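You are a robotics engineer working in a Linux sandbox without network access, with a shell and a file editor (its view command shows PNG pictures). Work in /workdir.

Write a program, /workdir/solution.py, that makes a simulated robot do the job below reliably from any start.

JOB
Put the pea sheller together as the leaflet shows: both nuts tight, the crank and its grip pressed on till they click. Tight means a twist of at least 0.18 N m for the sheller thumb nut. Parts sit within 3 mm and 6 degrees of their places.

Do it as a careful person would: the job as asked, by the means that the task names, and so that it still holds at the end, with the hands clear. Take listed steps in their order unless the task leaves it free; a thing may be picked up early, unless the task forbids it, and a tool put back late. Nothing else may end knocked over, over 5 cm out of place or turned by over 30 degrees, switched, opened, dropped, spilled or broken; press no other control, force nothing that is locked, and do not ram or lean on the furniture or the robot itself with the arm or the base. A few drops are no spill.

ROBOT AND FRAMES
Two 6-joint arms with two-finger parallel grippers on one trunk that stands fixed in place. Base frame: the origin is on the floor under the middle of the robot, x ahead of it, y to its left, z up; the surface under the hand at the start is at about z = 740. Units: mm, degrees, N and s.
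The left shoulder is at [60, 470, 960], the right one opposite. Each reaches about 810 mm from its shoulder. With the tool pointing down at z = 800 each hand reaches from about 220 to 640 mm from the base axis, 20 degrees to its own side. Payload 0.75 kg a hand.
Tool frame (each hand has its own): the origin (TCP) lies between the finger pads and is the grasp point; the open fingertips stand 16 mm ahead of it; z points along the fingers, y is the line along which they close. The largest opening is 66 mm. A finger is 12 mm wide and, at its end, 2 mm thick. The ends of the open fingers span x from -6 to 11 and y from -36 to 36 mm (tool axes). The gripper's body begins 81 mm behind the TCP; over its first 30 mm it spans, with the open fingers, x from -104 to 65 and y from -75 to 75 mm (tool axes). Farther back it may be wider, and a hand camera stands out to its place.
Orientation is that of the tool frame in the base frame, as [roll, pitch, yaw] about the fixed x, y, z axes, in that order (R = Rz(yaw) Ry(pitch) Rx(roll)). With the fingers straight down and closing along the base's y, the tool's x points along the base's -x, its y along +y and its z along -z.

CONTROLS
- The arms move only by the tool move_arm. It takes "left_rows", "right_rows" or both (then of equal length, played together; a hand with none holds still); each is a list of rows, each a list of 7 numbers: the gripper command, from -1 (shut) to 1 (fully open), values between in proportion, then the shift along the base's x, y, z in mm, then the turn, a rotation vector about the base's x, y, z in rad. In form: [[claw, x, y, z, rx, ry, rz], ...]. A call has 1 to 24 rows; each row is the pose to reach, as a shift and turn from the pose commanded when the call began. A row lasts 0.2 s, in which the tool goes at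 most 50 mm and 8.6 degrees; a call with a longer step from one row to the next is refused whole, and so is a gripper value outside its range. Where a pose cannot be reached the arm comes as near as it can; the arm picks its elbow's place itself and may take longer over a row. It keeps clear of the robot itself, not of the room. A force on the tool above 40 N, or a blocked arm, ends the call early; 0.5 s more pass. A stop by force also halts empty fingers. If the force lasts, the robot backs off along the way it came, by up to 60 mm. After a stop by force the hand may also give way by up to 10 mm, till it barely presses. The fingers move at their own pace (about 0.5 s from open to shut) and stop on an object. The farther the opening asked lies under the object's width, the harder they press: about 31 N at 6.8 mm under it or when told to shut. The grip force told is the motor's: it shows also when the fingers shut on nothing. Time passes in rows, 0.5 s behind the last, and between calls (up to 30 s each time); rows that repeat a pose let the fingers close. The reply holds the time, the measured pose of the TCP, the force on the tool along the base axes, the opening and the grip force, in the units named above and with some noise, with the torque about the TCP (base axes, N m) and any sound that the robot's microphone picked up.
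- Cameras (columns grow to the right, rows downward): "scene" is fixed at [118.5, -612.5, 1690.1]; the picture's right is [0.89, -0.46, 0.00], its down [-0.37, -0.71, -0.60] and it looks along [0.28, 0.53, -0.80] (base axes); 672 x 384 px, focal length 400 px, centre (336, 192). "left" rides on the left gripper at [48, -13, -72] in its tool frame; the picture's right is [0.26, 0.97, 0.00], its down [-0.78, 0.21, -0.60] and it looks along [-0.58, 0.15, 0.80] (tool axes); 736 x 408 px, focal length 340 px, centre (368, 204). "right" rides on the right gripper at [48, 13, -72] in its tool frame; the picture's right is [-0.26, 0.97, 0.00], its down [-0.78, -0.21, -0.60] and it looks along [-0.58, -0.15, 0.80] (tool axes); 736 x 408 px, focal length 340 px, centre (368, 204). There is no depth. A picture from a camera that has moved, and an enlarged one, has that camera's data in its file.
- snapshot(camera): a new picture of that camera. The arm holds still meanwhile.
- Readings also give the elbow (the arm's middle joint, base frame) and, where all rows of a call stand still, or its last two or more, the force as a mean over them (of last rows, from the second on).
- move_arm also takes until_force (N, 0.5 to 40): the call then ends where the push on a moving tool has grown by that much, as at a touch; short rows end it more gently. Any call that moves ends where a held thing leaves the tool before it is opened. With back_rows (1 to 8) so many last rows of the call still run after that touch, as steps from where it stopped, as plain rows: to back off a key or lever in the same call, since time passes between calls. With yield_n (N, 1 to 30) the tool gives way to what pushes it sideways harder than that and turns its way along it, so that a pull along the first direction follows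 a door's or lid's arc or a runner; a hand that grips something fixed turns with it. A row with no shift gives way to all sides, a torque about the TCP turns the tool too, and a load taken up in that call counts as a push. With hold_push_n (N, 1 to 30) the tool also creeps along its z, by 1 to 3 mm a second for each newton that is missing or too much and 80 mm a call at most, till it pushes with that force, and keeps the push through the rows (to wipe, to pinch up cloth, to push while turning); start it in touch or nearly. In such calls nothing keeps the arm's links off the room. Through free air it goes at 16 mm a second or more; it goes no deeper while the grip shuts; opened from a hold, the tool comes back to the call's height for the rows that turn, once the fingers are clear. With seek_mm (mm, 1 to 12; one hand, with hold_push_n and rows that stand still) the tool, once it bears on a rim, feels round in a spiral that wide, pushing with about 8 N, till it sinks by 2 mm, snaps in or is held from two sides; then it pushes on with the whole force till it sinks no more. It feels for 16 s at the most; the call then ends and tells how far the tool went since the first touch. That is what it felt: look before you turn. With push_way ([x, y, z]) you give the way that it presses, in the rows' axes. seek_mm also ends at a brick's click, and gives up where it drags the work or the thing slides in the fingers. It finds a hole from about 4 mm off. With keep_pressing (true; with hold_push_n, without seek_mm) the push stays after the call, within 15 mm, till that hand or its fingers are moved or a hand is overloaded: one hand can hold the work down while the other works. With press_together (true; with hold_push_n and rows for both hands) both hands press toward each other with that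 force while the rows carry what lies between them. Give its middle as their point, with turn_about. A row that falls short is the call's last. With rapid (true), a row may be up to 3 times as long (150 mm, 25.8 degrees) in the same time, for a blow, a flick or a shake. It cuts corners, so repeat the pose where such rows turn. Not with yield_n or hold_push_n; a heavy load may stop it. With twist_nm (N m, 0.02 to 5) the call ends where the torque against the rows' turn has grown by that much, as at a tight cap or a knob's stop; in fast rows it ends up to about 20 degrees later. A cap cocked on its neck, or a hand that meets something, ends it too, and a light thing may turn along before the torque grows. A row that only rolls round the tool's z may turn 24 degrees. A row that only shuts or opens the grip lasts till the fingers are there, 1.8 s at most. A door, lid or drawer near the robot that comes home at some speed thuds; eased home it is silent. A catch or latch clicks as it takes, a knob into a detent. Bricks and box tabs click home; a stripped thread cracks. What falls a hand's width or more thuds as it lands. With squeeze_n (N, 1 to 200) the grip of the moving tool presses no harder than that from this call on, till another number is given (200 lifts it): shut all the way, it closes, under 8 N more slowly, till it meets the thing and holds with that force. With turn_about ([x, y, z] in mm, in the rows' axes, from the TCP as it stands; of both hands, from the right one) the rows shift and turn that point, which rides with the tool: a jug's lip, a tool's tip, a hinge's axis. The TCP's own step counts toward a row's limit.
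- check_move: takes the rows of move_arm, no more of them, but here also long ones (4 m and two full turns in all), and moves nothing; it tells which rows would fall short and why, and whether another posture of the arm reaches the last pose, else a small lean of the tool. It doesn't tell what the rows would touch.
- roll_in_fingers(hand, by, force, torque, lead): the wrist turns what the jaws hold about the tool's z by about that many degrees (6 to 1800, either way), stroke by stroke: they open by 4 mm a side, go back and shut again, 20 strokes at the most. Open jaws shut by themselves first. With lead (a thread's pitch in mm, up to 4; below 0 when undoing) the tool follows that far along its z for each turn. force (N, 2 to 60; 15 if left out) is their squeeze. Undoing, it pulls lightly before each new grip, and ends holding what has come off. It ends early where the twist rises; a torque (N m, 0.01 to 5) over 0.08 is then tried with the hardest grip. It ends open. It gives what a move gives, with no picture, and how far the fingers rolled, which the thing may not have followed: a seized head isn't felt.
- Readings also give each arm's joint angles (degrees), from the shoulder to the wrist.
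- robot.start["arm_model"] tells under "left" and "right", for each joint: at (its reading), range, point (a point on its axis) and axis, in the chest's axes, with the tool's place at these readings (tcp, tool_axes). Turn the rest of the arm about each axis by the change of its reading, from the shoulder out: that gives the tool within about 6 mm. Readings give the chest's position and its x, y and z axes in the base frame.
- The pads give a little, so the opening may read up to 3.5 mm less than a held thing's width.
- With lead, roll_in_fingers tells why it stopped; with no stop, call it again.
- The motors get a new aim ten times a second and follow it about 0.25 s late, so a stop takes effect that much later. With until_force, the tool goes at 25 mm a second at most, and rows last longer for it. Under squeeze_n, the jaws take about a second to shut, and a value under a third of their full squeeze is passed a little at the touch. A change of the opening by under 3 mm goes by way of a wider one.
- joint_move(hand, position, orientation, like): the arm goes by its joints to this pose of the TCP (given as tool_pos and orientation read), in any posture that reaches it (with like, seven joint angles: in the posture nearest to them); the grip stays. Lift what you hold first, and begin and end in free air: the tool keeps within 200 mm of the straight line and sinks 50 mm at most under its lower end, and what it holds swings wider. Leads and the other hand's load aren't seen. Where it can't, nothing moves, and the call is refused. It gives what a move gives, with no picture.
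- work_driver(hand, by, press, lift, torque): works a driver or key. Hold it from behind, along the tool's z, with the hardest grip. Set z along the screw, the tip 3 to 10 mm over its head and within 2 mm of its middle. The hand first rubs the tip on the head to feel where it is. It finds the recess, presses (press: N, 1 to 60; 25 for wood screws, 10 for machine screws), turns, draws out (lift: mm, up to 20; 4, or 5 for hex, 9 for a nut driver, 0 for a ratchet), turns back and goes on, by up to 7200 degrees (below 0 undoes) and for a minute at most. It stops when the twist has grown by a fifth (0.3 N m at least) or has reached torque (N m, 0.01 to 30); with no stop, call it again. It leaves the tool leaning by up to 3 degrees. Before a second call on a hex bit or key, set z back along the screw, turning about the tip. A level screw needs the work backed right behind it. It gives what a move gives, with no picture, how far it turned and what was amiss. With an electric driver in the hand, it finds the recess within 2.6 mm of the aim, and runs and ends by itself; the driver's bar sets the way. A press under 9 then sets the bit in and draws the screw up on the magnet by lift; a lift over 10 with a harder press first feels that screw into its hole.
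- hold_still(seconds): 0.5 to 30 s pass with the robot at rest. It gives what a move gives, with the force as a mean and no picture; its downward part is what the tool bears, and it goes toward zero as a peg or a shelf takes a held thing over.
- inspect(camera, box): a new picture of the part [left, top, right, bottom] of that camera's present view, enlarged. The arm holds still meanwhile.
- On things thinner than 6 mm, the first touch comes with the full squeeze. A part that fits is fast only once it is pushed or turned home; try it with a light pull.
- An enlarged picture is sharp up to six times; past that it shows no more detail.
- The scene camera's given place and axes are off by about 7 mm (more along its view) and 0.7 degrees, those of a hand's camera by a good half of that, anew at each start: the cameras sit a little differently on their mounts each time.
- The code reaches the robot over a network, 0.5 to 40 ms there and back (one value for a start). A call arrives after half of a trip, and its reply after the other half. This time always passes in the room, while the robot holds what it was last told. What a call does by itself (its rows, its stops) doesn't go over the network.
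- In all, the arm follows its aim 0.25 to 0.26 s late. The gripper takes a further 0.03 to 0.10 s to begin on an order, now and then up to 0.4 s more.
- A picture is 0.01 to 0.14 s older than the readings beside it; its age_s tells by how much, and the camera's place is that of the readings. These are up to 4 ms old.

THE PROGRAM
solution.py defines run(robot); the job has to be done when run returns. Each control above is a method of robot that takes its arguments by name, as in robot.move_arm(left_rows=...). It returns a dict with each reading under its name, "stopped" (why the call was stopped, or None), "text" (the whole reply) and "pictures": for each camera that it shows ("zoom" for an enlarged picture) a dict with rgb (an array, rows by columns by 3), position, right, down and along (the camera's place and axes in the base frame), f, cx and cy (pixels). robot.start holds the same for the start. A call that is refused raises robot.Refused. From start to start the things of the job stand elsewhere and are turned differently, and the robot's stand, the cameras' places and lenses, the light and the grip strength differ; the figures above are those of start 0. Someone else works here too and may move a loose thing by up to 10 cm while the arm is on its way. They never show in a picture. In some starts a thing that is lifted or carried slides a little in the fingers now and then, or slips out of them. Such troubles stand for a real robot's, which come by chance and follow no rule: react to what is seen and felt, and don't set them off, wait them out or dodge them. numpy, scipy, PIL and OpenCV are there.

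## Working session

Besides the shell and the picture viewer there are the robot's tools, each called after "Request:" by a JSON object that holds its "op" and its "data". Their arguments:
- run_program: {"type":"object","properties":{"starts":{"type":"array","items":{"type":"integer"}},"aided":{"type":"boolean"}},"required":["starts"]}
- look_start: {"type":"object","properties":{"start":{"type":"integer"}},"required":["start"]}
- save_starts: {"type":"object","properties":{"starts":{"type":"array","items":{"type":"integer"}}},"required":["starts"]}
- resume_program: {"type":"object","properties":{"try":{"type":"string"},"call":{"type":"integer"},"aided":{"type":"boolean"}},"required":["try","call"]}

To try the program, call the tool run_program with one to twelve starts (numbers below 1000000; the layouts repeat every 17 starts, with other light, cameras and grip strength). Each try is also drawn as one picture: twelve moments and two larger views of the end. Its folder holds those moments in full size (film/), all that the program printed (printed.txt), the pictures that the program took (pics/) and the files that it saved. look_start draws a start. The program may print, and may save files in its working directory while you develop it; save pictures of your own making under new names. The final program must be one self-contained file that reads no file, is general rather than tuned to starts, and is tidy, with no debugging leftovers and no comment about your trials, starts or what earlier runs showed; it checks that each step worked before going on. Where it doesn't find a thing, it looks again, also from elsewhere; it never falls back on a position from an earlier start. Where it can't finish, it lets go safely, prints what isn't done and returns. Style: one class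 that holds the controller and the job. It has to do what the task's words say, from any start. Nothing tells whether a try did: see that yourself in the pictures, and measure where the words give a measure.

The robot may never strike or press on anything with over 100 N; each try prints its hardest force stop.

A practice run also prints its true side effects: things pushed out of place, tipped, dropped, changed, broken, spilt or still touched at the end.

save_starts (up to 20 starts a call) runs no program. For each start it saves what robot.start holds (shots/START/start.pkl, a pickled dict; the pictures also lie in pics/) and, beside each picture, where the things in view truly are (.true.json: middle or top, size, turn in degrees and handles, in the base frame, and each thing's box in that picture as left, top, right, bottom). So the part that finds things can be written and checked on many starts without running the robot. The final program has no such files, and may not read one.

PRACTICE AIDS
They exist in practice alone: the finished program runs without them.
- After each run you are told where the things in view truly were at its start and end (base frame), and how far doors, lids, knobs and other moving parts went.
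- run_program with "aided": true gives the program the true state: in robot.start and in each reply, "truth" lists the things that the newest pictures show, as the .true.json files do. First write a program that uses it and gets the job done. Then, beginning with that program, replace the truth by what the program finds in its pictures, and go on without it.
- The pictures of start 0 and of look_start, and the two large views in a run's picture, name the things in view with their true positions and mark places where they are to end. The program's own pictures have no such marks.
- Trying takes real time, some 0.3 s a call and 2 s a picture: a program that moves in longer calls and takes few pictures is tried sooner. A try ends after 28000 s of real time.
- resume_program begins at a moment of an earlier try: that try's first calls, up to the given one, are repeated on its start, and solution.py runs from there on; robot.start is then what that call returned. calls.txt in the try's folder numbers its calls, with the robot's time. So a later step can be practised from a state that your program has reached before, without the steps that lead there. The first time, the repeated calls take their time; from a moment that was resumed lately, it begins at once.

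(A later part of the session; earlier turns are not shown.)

```bash
cd /workdir; cat src/b_shapes.py src/f_plan.py
```

```text
# ---------------------------------------------------------------- the things

def studs():
    return [piece for x in (-62, 62) for piece in lathe((x, 20, 0), Z, [(3, 140.2), (3, 162.5), (1.2, 165)])]


def frame_shape():
    pieces = box((-77.4, 77.4), (-101.6, 101.6), (0, 10.5), 0.3) + studs()
    for side in (-1, 1):
        x = (side * 62 - 5.8, side * 62 + 5.8)
        pieces += box(x, (-28.9, 28.9), (10.5, 59.2))
        for end in (-1, 1):
            pieces += box(x, (end * 11.15, end * 28.9), (59.2, 140.2))
            pieces += slab(x, [(end * 28.9, 39.5), (end * 52, 61.5), (end * 52, 69.4), (end * 28.9, 69.4)])
            pieces += lathe((side * 62, end * 42, 0), Z, [(2.9, 69.4), (2.9, 87.5), (1.2, 89.5)])
            pieces += box((side * 45.4, side * 48.9), (end * 36, end * 92.3), (10.5, 16.4), 0.5)
            pieces += box((-36, 36), (end * (64.1 + side * 31.7), end * (64.1 + side * 35.2)), (10.5, 16.4), 0.5)
    return Shape(pieces, 3.0)


def fork_shape():
    pieces = box((-6.7, 6.7), (-10.4, 10.4), (0, 8.7))
    for side in (-1, 1):
        pieces += box((-6.7, 6.7), (side * 5.6, side * 10.4), (8.7, 48.8))
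        pieces += box((side * 6.7, side * 10), (-15, 15), (0, 8.7))
        for end in (-1, 1):
            pieces += box((side * 6.7, side * 10), (end * 5.6, end * 15), (8.7, 48.8))
    return Shape(pieces, 1.5)


def block_shape():
    pieces = box((-6.7, 6.7), (-10.4, 10.4), (0, 13.7)) + lathe((0, 0, 0), Z, [(3.5, 13.7), (3.5, 22.6), (2.3, 24.1)])
    return Shape(pieces + box((-10, -6.7), (-15, 15), (0, 13.7)) + box((6.7, 10), (-15, 15), (0, 13.7)), 1.2)


def roller_shape(driven):
    pieces = lathe((0, 0, 0), Z, [(13.5, -36.2), (15, -34.7), (15, 34.7), (13.5, 36.2)])
    for side, end in ((-1, 76.2), (1, 82 if driven else 76.2)):
        pieces += lathe((0, 0, 0), side * Z, [(7.5, 36.2), (7.5, 51.5)])
        pieces += lathe((0, 0, 0), side * Z, [(5, 51.5), (5, end)])
    return Shape(pieces + (lathe((0, 0, 0), Z, [(3.9, 82), (3.9, 98.8), (2.5, 100.2)]) if driven else []))


def guide_shape():
    pieces = box((-25, 25), (-20, 20), (11.5, 14.5)) + box((-55, 55), (-3.9, 3.9), (0, 11.5))
    for side in (-1, 1):
        pieces += box((side * 22.2, side * 25), (-20, 20), (14.5, 28.5))
        pieces += lathe((side * 62, 0, 0), Z, [(7.9, 0), (7.9, 11)])
        pieces += rim((side * 62, 0, 11), Z, 3.6) + rim((side * 62, 0, 0), Z, 3.6)
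    return Shape(pieces)


def catcher_shape():
    pieces = box((-42.5, 42.5), (-29, 29), (0, 3.2))
    for side in (-1, 1):
        pieces += box((side * 39.7, side * 42.5), (-29, 29), (3.2, 29.3))
        pieces += box((-39.7, 39.7), (side * 26.2, side * 29), (3.2, 29.3))
    return Shape(pieces, 2.5)


def bridge_shape():
    pieces = box((-74, 74), (-26.1, 28.8), (0, 8)) + box((-29.2, 29.2), (-5.4, 5.4), (8, 23.7), 0.5)
    for x, z in itertools.product((-62, 62), (0, 8)):
        pieces += rim((x, 20, z), Z, 3.7, 1.5)
    return Shape(pieces, 2.5)


def crank_shape():
    pieces = lathe((0, 0, 0), Z, [(12, 0), (12, 21.3), (11, 22.3)]) + box((10, 44), (-6.7, 6.7), (0, 7.9))
    pieces += lathe((52, 0, 0), Z, [(10, 0), (10, 8.9)]) + lathe((52, 0, 0), Z, [(3.5, 8.9), (3.5, 27.4), (2.5, 28.4)])
    return Shape(pieces + rim((0, 0, 0), Z, 4.5), 1.5)


def grip_shape():
    pieces = lathe((0, 0, 0), Z, [(9.5, 0), (9.5, 22)]) + rim((0, 0, 0), Z, 4)
    return Shape(pieces + lathe((0, 0, 0), Z, [(9.5, 22), (11, 28.3), (10.9, 34.8), (6.9, 40)]), 1.2)


def nut_shape():
    pieces = lathe((0, 0, 0), Z, [(7, 0), (7, 5.8)]) + lathe((0, 0, 0), Z, [(13, 5.8), (13, 16.1), (12.3, 16.8)])
    return Shape(pieces + rim((0, 0, 16), Z, 3.1) + rim((0, 0, 0), Z, 3.3), 1.2)


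def spring_shape():
    pieces = lathe((0, 0, 0), Z, [(6.5, 0.5), (6.5, 17)])
    return Shape(pieces + rim((0, 0, 17), Z, 4) + rim((0, 0, 0.5), Z, 4), 1.0)


@functools.cache
def finger_shape(width):
    """The two fingers in the tool's axes."""
    pieces = []
    for side in (-1, 1):
        def cut(z, x0, x1):
            inner, outer = (side * (width / 2 - 0.34 + slope * (15 - z)) for slope in (0.0975, 0.408))
            return [(x0, inner, z), (x1, inner, z), (x1, outer + side * 0.05, z), (x0, outer + side * 0.05, z)]
        tip, front, rear = (loft(cut(15, -0.5, 9.8), cut(-2.4, -6.6, 13.5)),
                            loft(cut(-2.4, 3.3, 13.5), cut(-30, 8.9, 19.4)),
                            loft(cut(-2.4, -6.6, 3.3), cut(-30, -16.2, -6.3)))
        tip[0].lines, front[0].lines, rear[0].lines = tip[0].lines[:8], front[0].lines[:4], rear[0].lines[:4]
        root = loft(cut(-30, -16.2, 19.4), cut(-60, -26, 29))
        root[0].lines = []
        pieces += tip + front + rear + root
    return Shape(pieces, 1.5)


@functools.cache
def hand_balls(width):
    """Points with radii that cover a gripper, in the tool's axes."""
    balls = []
    for back in (0, 3, 6.5, 10, 14, 18, 23, 28, 33, 39, 46, 54, 63, 74, 86):
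        radius = max(0.0, (back - 25) * 0.08)
        rear, front = max(-0.5 - 0.35 * back, -26), min(9.8 + 0.27 * back, 29)
        inner, outer = (width / 2 + min(slope * back, most) for slope, most in ((0.09, 6), (0.41, 27)))
        for x in np.linspace(rear + radius, front - radius, 4 if back < 12 else 6):
            for y in np.linspace(inner + radius, outer + 0.3 - radius, 1 + (back > 1) + (back > 25)):
                balls += [(x, side * y, 15.5 - back, radius) for side in (-1, 1)]
    balls += [(x, y, -96, 15) for x in (-12, 12) for y in range(-64, 65, 16)]
    balls += [(x, y, z, 18) for x in (-45, -68, -90) for y in (-12, 12) for z in (-104, -128)]
    balls += [(x, 0, z, radius) for x, z, radius in ((56, -76, 24), (40, -100, 20), (0, -135, 42), (0, -190, 45))]
    return np.array(balls)


Pinch = collections.namedtuple("Pinch", "point axis width cost pads", defaults=(0.0, ((3.5, 0, 10), (3.5, 0, 12.5))))
Grasp = collections.namedtuple("Grasp", "tool width cost")


class Kind:
    """A sort of part: its shape and paints, how it lies, and where the fingers may pinch it.

    It looks the same after a turn about its z by 360 / order degrees, and end for end if reversible.
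    Ups are the directions in it that may point up when it lies; it is put down with the first one up."""

    def __init__(self, name, shape, paints, order, ups=(Z,), pinches=(), reversible=False):
        self.name, self.shape, self.paints, self.ups = name, shape, paints.split(), ups
        self.order, self.reversible = order, reversible
        self.twins = np.array([spin(Z, a) @ pose(shape.centre) @ spin(X, flip) @ pose(-shape.centre)
                               for flip in (0, 180)[:1 + reversible] for a in np.arange(order) * 360 / order])
        self.pinches = [Pinch(*pinch) for pinch in pinches]

    def grasps(self):
        """The tool poses, in the part, from which nothing but the pads touches it."""
        result = []
        for pinch in self.pinches:
            balls = hand_balls(pinch.width + 2)
            balls = np.vstack([balls - (0, 0, back, 0) for back in (0, 8, 20)])
            for degrees, side, pad in itertools.product(range(0, 360, 15), (1, -1), pinch.pads):
                way = turn(pinch.axis, degrees) @ (-Z if abs(pinch.axis[2]) < 0.5 else X)
                rotation = np.c_[np.cross(side * pinch.axis, way), side * pinch.axis, way]
                tool = pose(pinch.point - rotation @ pad, rotation)
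                if (not any(np.abs(self.twins @ tool - grasp.tool).max((1, 2)).min() < 0.01 for grasp in result)
                        and (self.shape.distance(apply(tool, balls[:, :3])) - balls[:, 3]).min() > 0.3):
                    result.append(Grasp(tool, pinch.width, pinch.cost + pinch.pads.index(pad) ** 2))
        return result

    def attitudes(self, ups, step):
        """Rotations that turn those directions up, with headings about step degrees apart."""
        result = []
        for up in ups:
            span = 360 / self.order if abs(up[2]) > 0.999 else 180 if self.reversible and abs(up[2]) < 0.01 else 360
            result += [turn(Z, a) @ swing(up, Z) for a in np.linspace(0, span, max(1, int(span / step)), endpoint=False)]
        return result

    def leanings(self, most, step):
        """Directions in the part, step degrees apart, that lie within most degrees of one of its ups."""
        directions = [turn(Z, a) @ turn(Y, polar) @ Z for polar in np.arange(0, 91 if self.reversible else 181, step)
                      for a in np.arange(0, 360 / self.order, step / max(np.sin(np.radians(polar)), 0.01))]
        ups = [twin[:3, :3] @ up for twin in self.twins for up in self.ups]
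        return [d for d in directions if 1 < min(angle(d, up) for up in ups) <= most]


ROUND = 24
FRAME = Kind("frame", frame_shape(), "blue", 2)
WHITE_CATCHER, YELLOW_CATCHER = (
    Kind(name, catcher_shape(), paint, 2, (Z, -Z, Y), [((0, 27.6, 20), Y, 2.8), ((41.1, 0, 20), X, 2.8, 0.5), ((0, 0, 12), Y, 58, 4)])
    for name, paint in (("white pea catcher", "grey"), ("yellow hull catcher", "gold")))
FORK = Kind("bearing fork", fork_shape(), "gold", 2, (Z, X, Y, -Z),
            [((0, 10.3, 40), X, 20), ((0, 10.3, 24), X, 20, 2), ((8, 0, 40), Y, 30, 2), ((8, 0, 26), Y, 30, 2.5)])
GREEN_ROLLER, CREAM_ROLLER = (
    Kind(name, roller_shape(driven), paints, ROUND, (X,), [((0, 0, z), Y, 30, abs(z) / 12) for z in (0, -11, 11, -22, 22)], not driven)
    for name, paints, driven in (("green roller", "green grey", True), ("cream roller", "grey", False)))
BLOCK = Kind("pressure block", block_shape(), "grey", 2, (Z, X, Y),
             [((0, 0, 10), X, 20), ((0, 7, 8), X, 20, 1.5), ((8, 0, 8), Y, 30, 3),
              *(((0, 0, 20.5), turn(Z, a) @ X, 7, 5, ((3.5, 0, 13.5),)) for a in (30, 60, 120, 150))])
SPRING = Kind("spring", spring_shape(), "grey", ROUND, (Z, X), [((0, 0, 11), Y, 13, 0, ((3.5, 0, 10), (3.5, 0, 12.5), (3.5, 0, 14)))], True)
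GUIDE = Kind("pod guide", guide_shape(), "grey", 2, (Z, -Z),
             [((0, 0, 21), X, 50), ((23.6, 0, 24), X, 2.8, 2), ((39, 0, 7), Y, 7.8, 3)])
BRIDGE = Kind("bridge", bridge_shape(), "blue", 1, (Z, -Z),
              [((0, 0, 17), Y, 10.8), ((18, 0, 17), Y, 10.8, 2), ((-18, 0, 17), Y, 10.8, 2), ((0, 1.35, 5), Y, 54.9, 5)])
NUT = Kind("thumb nut", nut_shape(), "gold", ROUND, (Z, X, -Z), [((0, 0, 11.3), Y, 26, 0, ((1.5, 0, 9.5), (3.5, 0, 11.5)))])
CRANK = Kind("crank", crank_shape(), "red grey", 1, (Z, Y, -Y, -Z),
             [((0, 0, 13), Y, 24), ((0, 0, 16), X, 24, 2), ((0, 0, 11.2), Z, 22.3, 3)])
GRIP = Kind("crank grip", grip_shape(), "grey", ROUND, (Z, X, -Z), [((0, 0, 31), Y, 22), ((0, 0, 14), Y, 19, 2)])
KIT = [GREEN_ROLLER, CREAM_ROLLER, BRIDGE, WHITE_CATCHER, YELLOW_CATCHER, CRANK, GRIP, *2 * [GUIDE, FORK, BLOCK, NUT, SPRING]]

BOARD = Shape(box((-160, 160), (-135, 135), (0, 9)), 50)
BOARD_RIM = Shape(box((152.5, 160), (-135, 135), (9, 37)), 50)
CRADLES = Shape(box((-13, 13), (-68, -56), (-17, 3)) + box((-13, 13), (56, 68), (-17, 3)), 50)
LEAFLET = Shape(loft(*([(0, y, 0), (190, y, 0), (160, y, 290), (156, y, 290)] for y in (-212, 212))), 50)


class Seat:
    """A part's place on the frame.

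    Coming along way, the part is lined up from lift mm off and meets the seat's mouth that far from its place."""

    def __init__(self, kind, position, mouth, lift=None, rotation=None, way=-Z):
        self.kind, self.place, self.way = kind, pose(position, rotation), way
        self.mouth, self.lift = mouth, lift or mouth + 15
        self.thing = None


def leaflet_steps():
    level = turn(Y, 90)
    return [[Seat(WHITE_CATCHER, (0, -64.1, 10.5), 6), Seat(YELLOW_CATCHER, (0, 64.1, 10.5), 6)],
            [Seat(FORK, (x, 0, 59.2), 81) for x in (-62, 62)],
            [Seat(GREEN_ROLLER, (0, 0, 73), 42.5, 82, level)],
            [Seat(CREAM_ROLLER, (0, 0, 103), 12.5, 52, level)],
            [Seat(BLOCK, (x, 0, 108), 32.2) for x in (-62, 62)],
            [Seat(SPRING, (x, 0, 121.7), 10.4, 28) for x in (-62, 62)],
            [Seat(GUIDE, (0, y, 69.4), 20.1) for y in (-42, 42)],
            [Seat(BRIDGE, (0, 0, 140.2), 24.8)],
            [Seat(NUT, (x, 20, 148.2), 16.8) for x in (-62, 62)],
            [Seat(CRANK, (82, 0, 73), 18.2, None, level, -X)],
            [Seat(GRIP, (91, 0, 21), 19.5, None, level, -X)]]


class Thing:
    """A part: where it is believed to be, how surely, and how well the last picture showed it.

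    Merit tells how closely edges and outline agreed, support how much of the picture that explained."""

    def __init__(self, kind, place, covariance=None, view=None, merit=0.0, support=0.0):
        self.kind, self.shape = kind, kind.shape
        self.pose, self.covariance, self.view = place, covariance, view
        self.merit, self.support, self.sightings, self.seat = merit, support, 1, None

    @property
    def centre(self):
        return apply(self.pose, self.shape.centre)

    @property
    def corners(self):
        return apply(self.pose, self.shape.corners)

    def square(self):
        """Turns the pose of a round part about its axis so that its y lies level."""
        if self.kind.order == ROUND and abs(self.pose[2, 2]) < 0.99:
            roll = spin(Z, heading(self.pose[2, :2]))
            self.pose, self.covariance = self.pose @ roll, adjoint(roll.T) @ self.covariance @ adjoint(roll.T).T

    def absorb(self, place, covariance):
        """Weighs in another estimate of the pose."""
        gain = self.covariance @ np.linalg.inv(self.covariance + covariance)
        self.pose = nudge(self.pose, gain @ offset(self.pose, place))
        self.covariance = self.covariance - gain @ self.covariance

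    # ------------------------------------------------------------ keeping clear

    @property
    def table(self):
        return 740.0 if self.frame is None else self.frame[2, 3]

    def bodies(self, without=()):
        """Shape and pose of everything that stands in the way."""
        carried = [arm.load for arm in self.arms]
        known = [(thing.shape, thing.pose if thing.seat is None else self.frame @ thing.seat.place)
                 for thing in self.things if thing not in without and thing not in carried]
        return known + ([] if self.frame is None or FRAME in without else [(FRAME.shape, self.frame)])

    def screens(self, thing):
        """What may hide a part."""
        return self.bodies([thing]) + [body for name, body in self.furniture.items() if name.endswith("rim")]

    @staticmethod
    def in_sight(eye, point, screens):
        return not any(shape.hides(apply(inv(place), eye), apply(inv(place), [point]), 2)[0] for shape, place in screens)

    @staticmethod
    def arm_balls(arm, joints, width):
        """Centres and radii of balls that cover an arm in each of several postures."""
        chain = arm.chain(joints)
        balls = hand_balls(round(width, 1))
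        tool, elbow, wrist = chain[-1], chain[1][:, None, :3, 3], chain[3][:, None, :3, 3]
        centres = balls[:, :3] @ np.swapaxes(tool[:, :3, :3], 1, 2) + tool[:, None, :3, 3]
        forearm = elbow + np.linspace(0, 0.85, 6)[:, None] * (wrist - elbow)
        return np.concatenate([centres, forearm], 1), np.r_[balls[:, 3], np.full(6, 45)]

    @staticmethod
    def room(centres, radii, bodies, enough=30.0):
        """The least distance from each set of balls to the bodies."""
        least = np.full(len(centres), float(enough))
        centres = centres.astype(np.float32)
        lows, highs = (centres - radii[:, None]).min(1), (centres + radii[:, None]).max(1)
        for shape, place in bodies:
            corners = apply(place, shape.corners)
            near = np.flatnonzero(((lows < corners.max(0) + enough) & (highs > corners.min(0) - enough)).all(1))
            local = (centres[near] - np.float32(place[:3, 3])) @ np.float32(place[:3, :3])
            outside = np.maximum(np.abs(local - np.float32(shape.centre)) - np.float32(shape.high - shape.centre), 0)
            outside = np.sqrt(np.einsum("nki,nki->nk", outside, outside))
            rows, columns = np.nonzero(outside - radii < least[near, None])
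            for part in np.array_split(np.arange(len(rows)), 1 + len(rows) // 5000) if len(rows) else ():
                r, c = rows[part], columns[part]
                depth = np.maximum(shape.distance(local[r, c]), np.where(outside[r, c] > 0, outside[r, c], -np.inf))
                np.minimum.at(least, near[r], depth - radii[c])
        return least

    def clearance(self, arm, joints, width=None, without=(), alone=False, enough=30.0):
        """How far an arm stays from everything in each posture; alone leaves out its load and the other arm."""
        joints = np.atleast_2d(joints)
        centres, radii = self.arm_balls(arm, joints, arm.width if width is None else width)
        if arm.load is not None and not alone:
            points = apply(arm.hold, arm.load.shape.points[::1 + len(arm.load.shape.points) // 200])
            tools = arm.forward(joints)
            centres = np.concatenate([centres, points @ np.swapaxes(tools[:, :3, :3], 1, 2) + tools[:, None, :3, 3]], 1)
            radii = np.r_[radii, np.zeros(len(points))]
        least = self.room(centres, radii, self.bodies(without) + list(self.furniture.values()), enough)
        least = np.minimum(least, (centres[..., 2] - radii).min(1) - self.table)
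        other = self.other(arm)
        return least if alone else np.minimum(least, self.apart(centres, radii, other, other.joints[None], other.width) - 15)

    def apart(self, centres, radii, arm, joints, width):
        """The least distance from each set of balls to an arm in one posture, or in one for each set."""
        theirs, their_radii = self.arm_balls(arm, joints, width)
        ours, some = ((r > 3) | (np.arange(len(r)) % 12 == 0) for r in (radii, their_radii))
        gaps = np.linalg.norm(centres[:, ours, None] - theirs[:, None, some], axis=3)
        return (gaps - radii[ours, None] - their_radii[some]).min((1, 2))

    def other(self, arm):
        return self.arms[arm is self.arms[0]]

    def raised(self, arm, joints, height):
        """The posture with the tool lifted to a height, drawn in toward the shoulder where need be."""
        tool = arm.forward(joints)
        if tool[2, 3] >= height:
            return joints
        inward = unit((arm.shoulder - tool[:3, 3]) * (1, 1, 0))
        for back in range(0, 200, 20):
            lifted = arm.inverse(shifted(tool, Z * (height - tool[2, 3]) + back * inward), joints[3])
            if arm.slack(lifted) > -2 and np.abs(lifted - joints).max() < 80:
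                return lifted
        return joints - (0, (height - tool[2, 3]) / 8, 0, 0, 0, 0)

    def route(self, arm, goal, wanted=18.0):
        """Joint positions on a clear way to a posture, lifting the hand as far as that needs."""
        start, best = arm.joints, (-np.inf, None)
        ends = self.clearance(arm, [start, goal])
        ways = [[start, self.raised(arm, start, self.table + h), self.raised(arm, goal, self.table + h), goal]
                for h in (0, 70, 120, 170, 220, 280, 350)]
        random = np.random.default_rng(0)
        for k in range(40):
            corners = ways[k] if k < len(ways) else list(ways[random.integers(2, len(ways))])
            if k >= len(ways):
                middle = (corners[1] + corners[2]) / 2 + random.normal(size=6) * (15, 15, 15, 20, 20, 20) - (0, 10, 0, 0, 0, 0)
                corners.insert(2, np.clip(middle, LOWEST + (0, 0, 20, 0, 0, 0), HIGHEST))
            path = self.sweep(*corners)
            tips = arm.forward(path)[:, :3, 3]
            needed = np.min([np.full(len(path), wanted),
                             *(end - 1.5 + 0.12 * np.linalg.norm(tips - tip, axis=1)
                               for end, tip in zip(ends, tips[[0, -1]]))], axis=0)
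            spare = (self.clearance(arm, path, enough=wanted + 1) - needed).min()
            if spare >= 0:
                return path
            best = max(best, (spare, path), key=lambda pair: pair[0])
        if best[0] < -wanted / 2:
            raise Setback("no clear way for the arm")
        return best[1]

    def travel(self, arm, goal, pace=1.0):
        self.follow(arm, self.route(arm, goal), pace)

    def park(self, arm):
        """Takes an arm out of the way, over its own side of the table."""
        tool = pose((300, 430 * arm.side, self.table + 290), np.diag([-1., 1, -1]))
        if np.linalg.norm(arm.tool[:3, 3] - tool[:3, 3]) > 40:
            self.travel(arm, arm.inverse(tool))

    def lookout(self, arm, point, distance, slant=25.0, azimuth=None, screens=()):
        """A reachable, clear posture in which the camera sees a point from about that distance."""
        rays = [turn(Z, a) @ turn(Y, -s) @ -Z for s in (10, 25, 40, 55) for a in range(0, 360, 30)]
        options = [(ray, roll) for ray in rays for roll in range(0, 360, 30)]
        tools = np.array([self.viewpoint(arm, point, ray, distance, roll) for ray, roll in options])
        joints = arm.inverse(tools)
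        costs = np.abs(joints - arm.joints) @ (0.3, 0.3, 0.2, 0.2, 0.2, 0.15) + 20 * (np.abs(joints[:, 4]) < 15)
        for k, (ray, _) in enumerate(options):
            wish = abs(angle(ray, -Z) - slant) if azimuth is None else angle(ray, turn(Z, azimuth) @ turn(Y, -slant) @ -Z)
            costs[k] += 3 * wish
        order = [k for k in np.argsort(costs) if arm.slack(joints[k]) > 3]
        for k in order[:200]:
            eye = apply(tools[k], arm.mount[:3, 3])
            if self.in_sight(eye, point, screens) and self.clearance(arm, joints[k])[0] > 25:
                return joints[k]
        return None
```

```bash
cd /workdir; cat src/h_grasp.py src/i_handle.py
```

```text
    # ------------------------------------------------------------ choosing grasps

    @staticmethod
    def strain(arm, tools):
        """How awkward each tool pose is for an arm (infinite if it won't do), and the joint angles."""
        joints = np.full(tools.shape[:-2] + (6,), np.nan)
        downward = tools[..., 2, 2] < -0.3
        joints[downward] = arm.inverse(tools[downward])
        slack, bend = arm.slack(joints), np.abs(joints[..., 4])
        tilt = np.degrees(np.arccos(np.clip(-tools[..., 2, 2], -1, 1)))
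        costs = (tilt / 35) ** 2 + np.maximum(18 - slack, 0) / 6 + np.maximum(25 - bend, 0) / 6
        return np.where((slack > 1) & (bend > 7), costs, np.inf), joints

    def rate(self, arm, thing, tools, width, exit, gap, tightest=0.0):
        """The cost of pinching a part with each tool pose, coming and going both empty and with the part."""
        costs, joints = self.strain(arm, tools)
        least = np.full(len(tools), 6.0)
        opened = min(width + 2 * gap, OPENING)
        for back, share, opening in ((0, 0, opened), (15, 0, opened), (STANDOFF, 0, opened), (0, 0.4, width), (0, 1, width)):
            live = np.flatnonzero(np.isfinite(costs))
            more, moved = self.strain(arm, pose(share * exit) @ tools[live] @ pose((0, 0, -back)))
            costs[live] = np.where(np.abs(moved - joints[live]).max(1) < 45, np.maximum(costs[live], more), np.inf)
            moved, live = moved[np.isfinite(costs[live])], live[np.isfinite(costs[live])]
            least[live] = np.minimum(least[live], self.clearance(arm, moved, opening, [thing], alone=True, enough=6))
            costs[least < tightest] = np.inf
        return costs + (6 - least) ** 3 / 30

    def options(self, arm, thing, place, exit=30 * Z, gap=4.0, allowed=True):
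        """For each of a part's grasps, the least cost of using it at a place, and the tool pose for that."""
        grasps = thing.kind.grasps
        tools = place @ thing.kind.twins @ np.array([grasp.tool for grasp in grasps])[:, None]
        widths, costs = np.array([grasp.width for grasp in grasps]), np.full(tools.shape[:2], np.inf)
        for width in np.unique(widths):
            rows = (widths == width) & allowed
            costs[rows] = self.rate(arm, thing, tools[rows].reshape(-1, 4, 4), width, exit, gap).reshape(-1, tools.shape[1])
        turning = np.einsum("ij,cnij->cn", arm.tool[:3, :3], tools[..., :3, :3])
        costs += 0.15 * (3 - turning)
        return costs.min(1), tools[np.arange(len(tools)), costs.argmin(1)]

    def exit(self, seat):
        """The shift that takes a part from its seat to where it is lined up."""
        return -self.frame[:3, :3] @ seat.way * seat.lift

    def seat_costs(self, thing, seat):
        """For each arm, the cost of setting a part in its seat with each grasp."""
        ways = np.array([grasp.tool[:3, 2] for grasp in thing.kind.grasps])
        allowed = True
        if thing.kind is NUT:
            allowed = (ways[:, 2] < -0.999) & np.array([grasp.cost == 0 for grasp in NUT.grasps])
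        elif thing.kind in (CRANK, GRIP):
            allowed = ways[:, 2] < -0.45
        return {arm: self.options(arm, thing, self.frame @ seat.place, self.exit(seat), 2.5, allowed)[0] for arm in self.arms}

    def spots(self, thing, up, keep_out=()):
        """Some poses in which a part could be put down on level ground, clear of everything; most near the frame."""
        shape, middle = thing.shape, np.mean([self.furniture[arm.name + " board"][1][:3, 3] for arm in self.arms], axis=0)
        random = np.random.default_rng(round(self.reply["t"]))
        rotations = random.choice(thing.kind.attitudes([up], 15), 3000)
        centres = np.c_[random.uniform(self.top[0, 0] + 35, middle[0] + 125, 3000),
                        middle[1] + 430 * random.uniform(-1, 1, 3000) * random.uniform(0.3, 1, 3000), np.zeros(3000)]
        points = (shape.points[::1 + len(shape.points) // 60] - shape.centre) @ np.swapaxes(rotations, 1, 2) + centres[:, None]
        levels = self.ground(np.concatenate([points + (x, y, 0) for x in (-7, 7) for y in (-7, 7)], 1))
        lift = np.outer(levels[:, 0] - ((shape.corners - shape.centre) @ up).min(), Z)
        around = self.bodies([thing]) + [body for name, body in self.furniture.items() if "board" not in name]
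        free = ((np.ptp(levels, axis=1) == 0) & (points[..., 0].min(1) > self.top[0, 0] + 20)
                & (self.room(points + lift[:, None], np.zeros(points.shape[1]), around + list(keep_out), 16) >= 16))
        return np.array([pose(centre - rotation @ shape.centre, rotation)
                         for centre, rotation in zip((centres + lift)[free], rotations[free])][:2000 // max(len(thing.kind.twins), 4)])

    def rough_costs(self, arm, kind, places, costs):
        """For each place, the least of costs plus strain over the grasps, with no regard to clearance."""
        tools = np.array([grasp.tool for grasp in kind.grasps])
        upright = (places[0] @ kind.twins @ tools[:, None])[..., 2, 2].min(1) < -0.6
        least = np.full(len(places), np.inf)
        for k in [k for k in np.argsort(costs) if upright[k] and np.isfinite(costs[k])][:50]:
            least = np.minimum(least, costs[k] + self.strain(arm, places[:, None] @ kind.twins @ tools[k])[0].min(1))
        return least

    def plan(self, thing, goal=None, keep_out=(), patience=4.0):
        """The next move of a part: arm, grasp, tool pose to take it, and a spot to put it down, if any.

        Goal holds the costs at the seat.  The part is put down on the way only if that saves more than patience."""
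        thing.square()
        kind, goal, plans = thing.kind, goal or {}, []
        base = np.array([grasp.cost for grasp in kind.grasps])
        picks = {arm: self.options(arm, thing, thing.pose) for arm in self.arms}
        righting = np.array([(kind.twins @ grasp.tool)[:, :3, 2] @ kind.ups[0] for grasp in kind.grasps]).min(1) < -0.7

        def offer(arm, costs, spot=None):
            totals = base + picks[arm][0] + costs
            plans.append((totals.min(), Plan(arm, kind.grasps[totals.argmin()], picks[arm][1][totals.argmin()], spot)))

        for arm in goal:
            offer(arm, goal[arm])
        lying = max(kind.ups, key=lambda up: ((thing.pose @ kind.twins)[:, 2, :3] @ up).max())
        for up in (kind.ups[0], lying)[:1 + (lying is not kind.ups[0])]:
            if any(cost < patience + (4 if up is kind.ups[0] else 16) for cost, _ in plans):
                break
            places = self.spots(thing, up, keep_out)
            handy = np.min([self.rough_costs(arm, kind, places, np.where(righting, base, np.inf))
                            for arm in self.arms if not goal or np.isfinite(goal[arm]).any()] + [np.full(len(places), 15)], axis=0)
            onward = 14 + handy + np.linalg.norm(places[:, :3, 3] - (self.frame if goal else thing.pose)[:3, 3], axis=1) / 60
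            finish = np.min([onward] + [self.rough_costs(arm, kind, places, base + goal[arm]) for arm in goal], axis=0)
            for arm in self.arms:
                totals = self.rough_costs(arm, kind, places, base + picks[arm][0]) + finish + onward / 10
                for k in [k for k in np.argsort(totals)[:8] if np.isfinite(totals[k])]:
                    rest = min([onward[k]] + [(base + costs + self.options(other, thing, places[k], allowed=np.isfinite(costs))[0]).min()
                                              for other, costs in goal.items()])
                    offer(arm, patience + rest + self.options(arm, thing, places[k], allowed=np.isfinite(picks[arm][0]))[0], places[k])
        cost, best = min(plans, key=lambda pair: pair[0], default=(np.inf, None))
        if not np.isfinite(cost):
            raise Setback("no grasp reaches the " + thing.kind.name)
        return best

    # ------------------------------------------------------------ taking a part and putting it down

    def overlook(self, arm, thing, tool):
        """Takes the camera, turned as in that tool pose if it can be, to where it sees the whole part."""
        camera, screens = tool @ arm.mount, self.screens(thing)
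        distance = 110 + 1.8 * thing.shape.radius
        for more in (0, 40, 80):
            eye = thing.centre - camera[:3, :3] @ unit((0, -0.23, 1)) * (distance + more)
            joints = arm.inverse(pose(eye, camera[:3, :3]) @ inv(arm.mount))
            if (arm.slack(joints) > 1 and abs(joints[4]) > 5 and self.clearance(arm, joints)[0] > 12
                    and (thing.seat is not None or self.in_sight(eye, thing.centre, screens))):
                break
        else:
            joints = self.lookout(arm, thing.centre, distance + 70, screens=screens)
        if joints is None:
            raise Setback("the %s can't be looked at" % thing.kind.name)
        self.travel(arm, joints)
        return self.close_up(arm, thing)

    def lose(self, thing, point):
        """Forgets where a part lies, but notes where to look for it first."""
        self.things.remove(thing)
        self.haunts.append(point)

    def prepare(self, thing, **wishes):
        """Plans a part's next move, and plans it again on a close look with the hand that is to take it."""
        plan = self.plan(thing, **wishes)
        for _ in range(3):
            arm, before = plan.arm, thing.centre
            self.park(self.other(arm))
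            self.fingers(arm, OPENING)
            if not self.examine(thing, self.overlook(arm, thing, plan.tool)):
                self.lose(thing, before)
                raise Setback("the %s isn't where it was" % thing.kind.name)
            plan = self.plan(thing, **wishes)
            if plan.arm is arm and np.linalg.norm(thing.centre - before) < 15:
                break
        return plan

    def pick(self, thing, plan):
        arm, tool, width = plan.arm, plan.tool, plan.grasp.width
        joints = arm.inverse(tool)
        gap = next((gap for gap in (7, 5.5) if self.clearance(arm, joints, width + 2 * gap, [thing], True)[0] > 3), 4)
        self.fingers(arm, width + 2 * gap)
        self.travel(arm, arm.inverse(tool @ pose((0, 0, -STANDOFF)), joints[3]))
        hold = inv(tool) @ thing.pose
        view = self.close_up(arm, thing)
        fit = view.fit(thing.shape, thing.pose, thing.covariance + spread(0.5, 0.8), self.screens(thing))
        if fit.length > 40 and fit.score < 0.3:
            raise Setback("the %s has moved" % thing.kind.name)
        thing.pose = fit.pose if fit.score > 0.45 else thing.pose
        tool = thing.pose @ inv(hold)
        self.straight(arm, tool @ pose((0, 0, -22)), 0.3)
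        self.settle(arm, tool @ pose((0, 0, -22)), way=tool[:3, 2], across=1.2, along=3, degrees=2, tries=4)
        self.straight(arm, tool, 0.15, free=False)
        if np.linalg.norm((arm.tool - tool)[:3, 3]) > 7:
            self.straight(arm, tool @ pose((0, 0, -STANDOFF)), 0.3, free=False)
            raise Setback("the fingers met something on the way to the " + thing.kind.name)
        self.settle(arm, tool, across=1.5, along=1.2, degrees=2.5, tries=3)
        arm.hold = inv(nudge(np.eye(4), offset(tool, arm.tool) * (0, 1, 0, 1, 0, 1))) @ hold
        self.fingers(arm, 0)
        if abs(arm.width + 0.8 - width) > min(3.5, 0.6 * width):
            self.fingers(arm, width + 2 * gap)
            self.straight(arm, tool @ pose((0, 0, -STANDOFF)), 0.3)
            raise Setback("the fingers didn't close on the %s as they should" % thing.kind.name)
        arm.load, arm.pinched, thing.seat = thing, arm.width, None
        self.straight(arm, shifted(tool, 30 * Z), 0.25, free=False)

    def gauge(self, arm):
        """Measures how the part sits in the fingers, in which it may have slid or turned."""
        thing, pad = arm.load, pose((3.5, 0, 10))
        if arm.width < arm.pinched - min(4, 0.6 * arm.pinched):
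            raise Setback("the %s has left the fingers" % thing.kind.name)
        thing.pose = arm.tool @ arm.hold
        view = self.close_up(arm, thing)
        tool = view.fingers[0][1]
        about = adjoint(inv(arm.hold) @ pad)
        snug, slid = (about @ spread(degrees, mm) @ about.T for degrees, mm in (((1.2, 3, 1.5), (1.2, 0.4, 1.2)), ((1.5, 8, 2), (3, 0.4, 3))))
        best = first = view.fit(thing.shape, tool @ arm.hold, snug, rounds=12)
        for x, z, degrees in itertools.product((0, -4, 4), (0, -4, 4, 8), (0, -12, 12)) if first.score < 0.75 else ():
            guess = tool @ pad @ pose((x, 0, z), turn(Y, degrees)) @ inv(pad) @ arm.hold
            fit = view.fit(thing.shape, guess, slid)
            if fit.score > max(best.score, first.score + 0.1) and fit.length > 0.5 * first.length:
                best = fit
        if best.score < 0.3:
            raise Setback("the %s isn't seen in the fingers as it should be" % thing.kind.name)
        arm.hold = inv(tool) @ best.pose
        return best

    def bring(self, arm, place, exit, gap):
        """Carries the load to where it is lined up with a place; gives the twin that it is to take there."""
        thing = arm.load
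        costs = self.rate(arm, thing, place @ thing.kind.twins @ inv(arm.hold), arm.width, exit, gap, -1.5)
        if not np.isfinite(costs).any():
            raise Setback("as it is held, the %s can't be set down there" % thing.kind.name)
        twin = thing.kind.twins[costs.argmin()]
        self.travel(arm, arm.inverse(shifted(place @ twin @ inv(arm.hold), exit)), 0.8)
        return twin

    def push(self, arm, tool, way, most):
        """Moves to a tool pose and, where the hand falls short, aims up to most mm beyond; gives what is lacking."""
        self.straight(arm, tool, 0.12, free=False)
        beyond = 0.0
        while (short := (tool - arm.tool)[:3, 3] @ way) > 0.5 and beyond < most:
            beyond = min(beyond + max(short, 2), most)
            self.follow(arm, arm.inverse(shifted(tool, beyond * way), arm.joints[3]), 0.12, free=False)
        return short

    def release(self, arm, gap):
        thing = arm.load
        self.relax(arm)
        thing.pose, thing.covariance, thing.view = arm.tool @ arm.hold, spread(3, 2), None
        arm.load = None
        tool = arm.tool
        self.fingers(arm, arm.width + 1 + 2 * gap)
        self.straight(arm, tool @ pose((0, 0, -STANDOFF)), 0.2, free=False)

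    def put_down(self, arm, place):
        self.gauge(arm)
        twin = self.bring(arm, place, 30 * Z, 4)
        self.gauge(arm)
        tool = place @ twin @ inv(arm.hold)
        self.straight(arm, shifted(tool, 8 * Z), 0.3)
        self.settle(arm, shifted(tool, 8 * Z), across=2.5, along=2, degrees=2, tries=3)
        self.push(arm, shifted(tool, -1.0 * Z), -Z, 2)
        self.release(arm, 4)

    # ------------------------------------------------------------ setting a part in its seat

    def sight_seat(self, arm, seat, twin):
        """Measures the frame and the load with the same camera; gives the tool pose that seats the load."""
        self.doubt_frame(0.2, 0.5)
        seen = self.sight_frame(arm, self.look(arm), [(arm.load.shape, arm.tool @ arm.hold), *self.bodies([FRAME])])
        if seen is None:
            raise Setback("the frame isn't where it was")
        self.gauge(arm)
        return seen @ seat.place @ twin @ inv(arm.hold)

    def enter(self, arm, seat):
        """Lines the load up and feels it past the mouth of its seat; gives the tool pose that seats it."""
        self.gauge(arm)
        twin = self.bring(arm, self.frame @ seat.place, self.exit(seat), 2.5)
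        way = self.frame[:3, :3] @ seat.way
        sideways = self.frame[:3, :3] @ swing(-Z, seat.way)
        for k, dither in enumerate([(0, 0), (0, 0), (1.5, 0), (-1.5, 0), (0, 1.5), (0, -1.5), (2, 2), (-2, -2), (2, -2), (-2, 2)]):
            if k in (0, 1, 6):
                aligned = self.sight_seat(arm, seat, twin)
            tool = shifted(aligned, sideways @ (*dither, 0))
            above = shifted(tool, -way * (seat.mouth + 5))
            self.straight(arm, above, 0.25, free=k == 0)
            self.settle(arm, above, apply(arm.hold @ inv(twin), (0, 0, 0)), way, degrees=np.clip(35 / arm.load.shape.radius, 0.5, 1.2))
            if self.push(arm, shifted(tool, -way * (seat.mouth - 5.5)), way, 3) < 3:
                return tool
            self.straight(arm, shifted(tool, self.exit(seat)) if k in (0, 5) else above, 0.25, free=False)
        self.straight(arm, shifted(tool, self.exit(seat)), 0.25, free=False)
        raise Setback("the %s won't enter its seat" % seat.kind.name)

    def lower(self, arm, seat, tool):
        """Slides the load home, shaking it a little where it sticks."""
        if self.push(arm, shifted(tool, -0.5 * Z), -Z, 4) < 2:
            return
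        for size in (1.5, 2.5, 3.5):
            circle = [shifted(tool, turn(Z, a) @ (size, 0, -3 - size)) for a in range(0, 721, 45)] + [shifted(tool, -3 * Z)]
            self.follow(arm, arm.inverse(np.array(circle), arm.joints[3]), 0.06, free=False)
            if arm.tool[2, 3] - tool[2, 3] < 2:
                return
        self.straight(arm, shifted(tool, self.exit(seat)), 0.15, free=False)
        raise Setback("the %s sticks above its seat" % seat.kind.name)

    def misfit(self, arm, seat):
        """How the part is seen to sit: the share of its edges that agree, and how far off it is in mm and degrees."""
        thing = seat.thing
        thing.pose = self.frame @ seat.place
        view = self.overlook(arm, thing, arm.tool)
        seen = self.sight_frame(arm, self.look(arm), self.bodies([FRAME]))
        if seen is None:
            raise Setback("the frame isn't where it was")
        view = self.close_up(arm, thing)
        place = seen @ seat.place
        fit = view.fit(thing.shape, place, spread(3, 1.5), self.bodies([thing]), reach=3, rounds=12)
        error = offset(place, fit.pose)
        return fit.score, np.linalg.norm(error[3:]), np.degrees(np.linalg.norm(error[:3]))
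```

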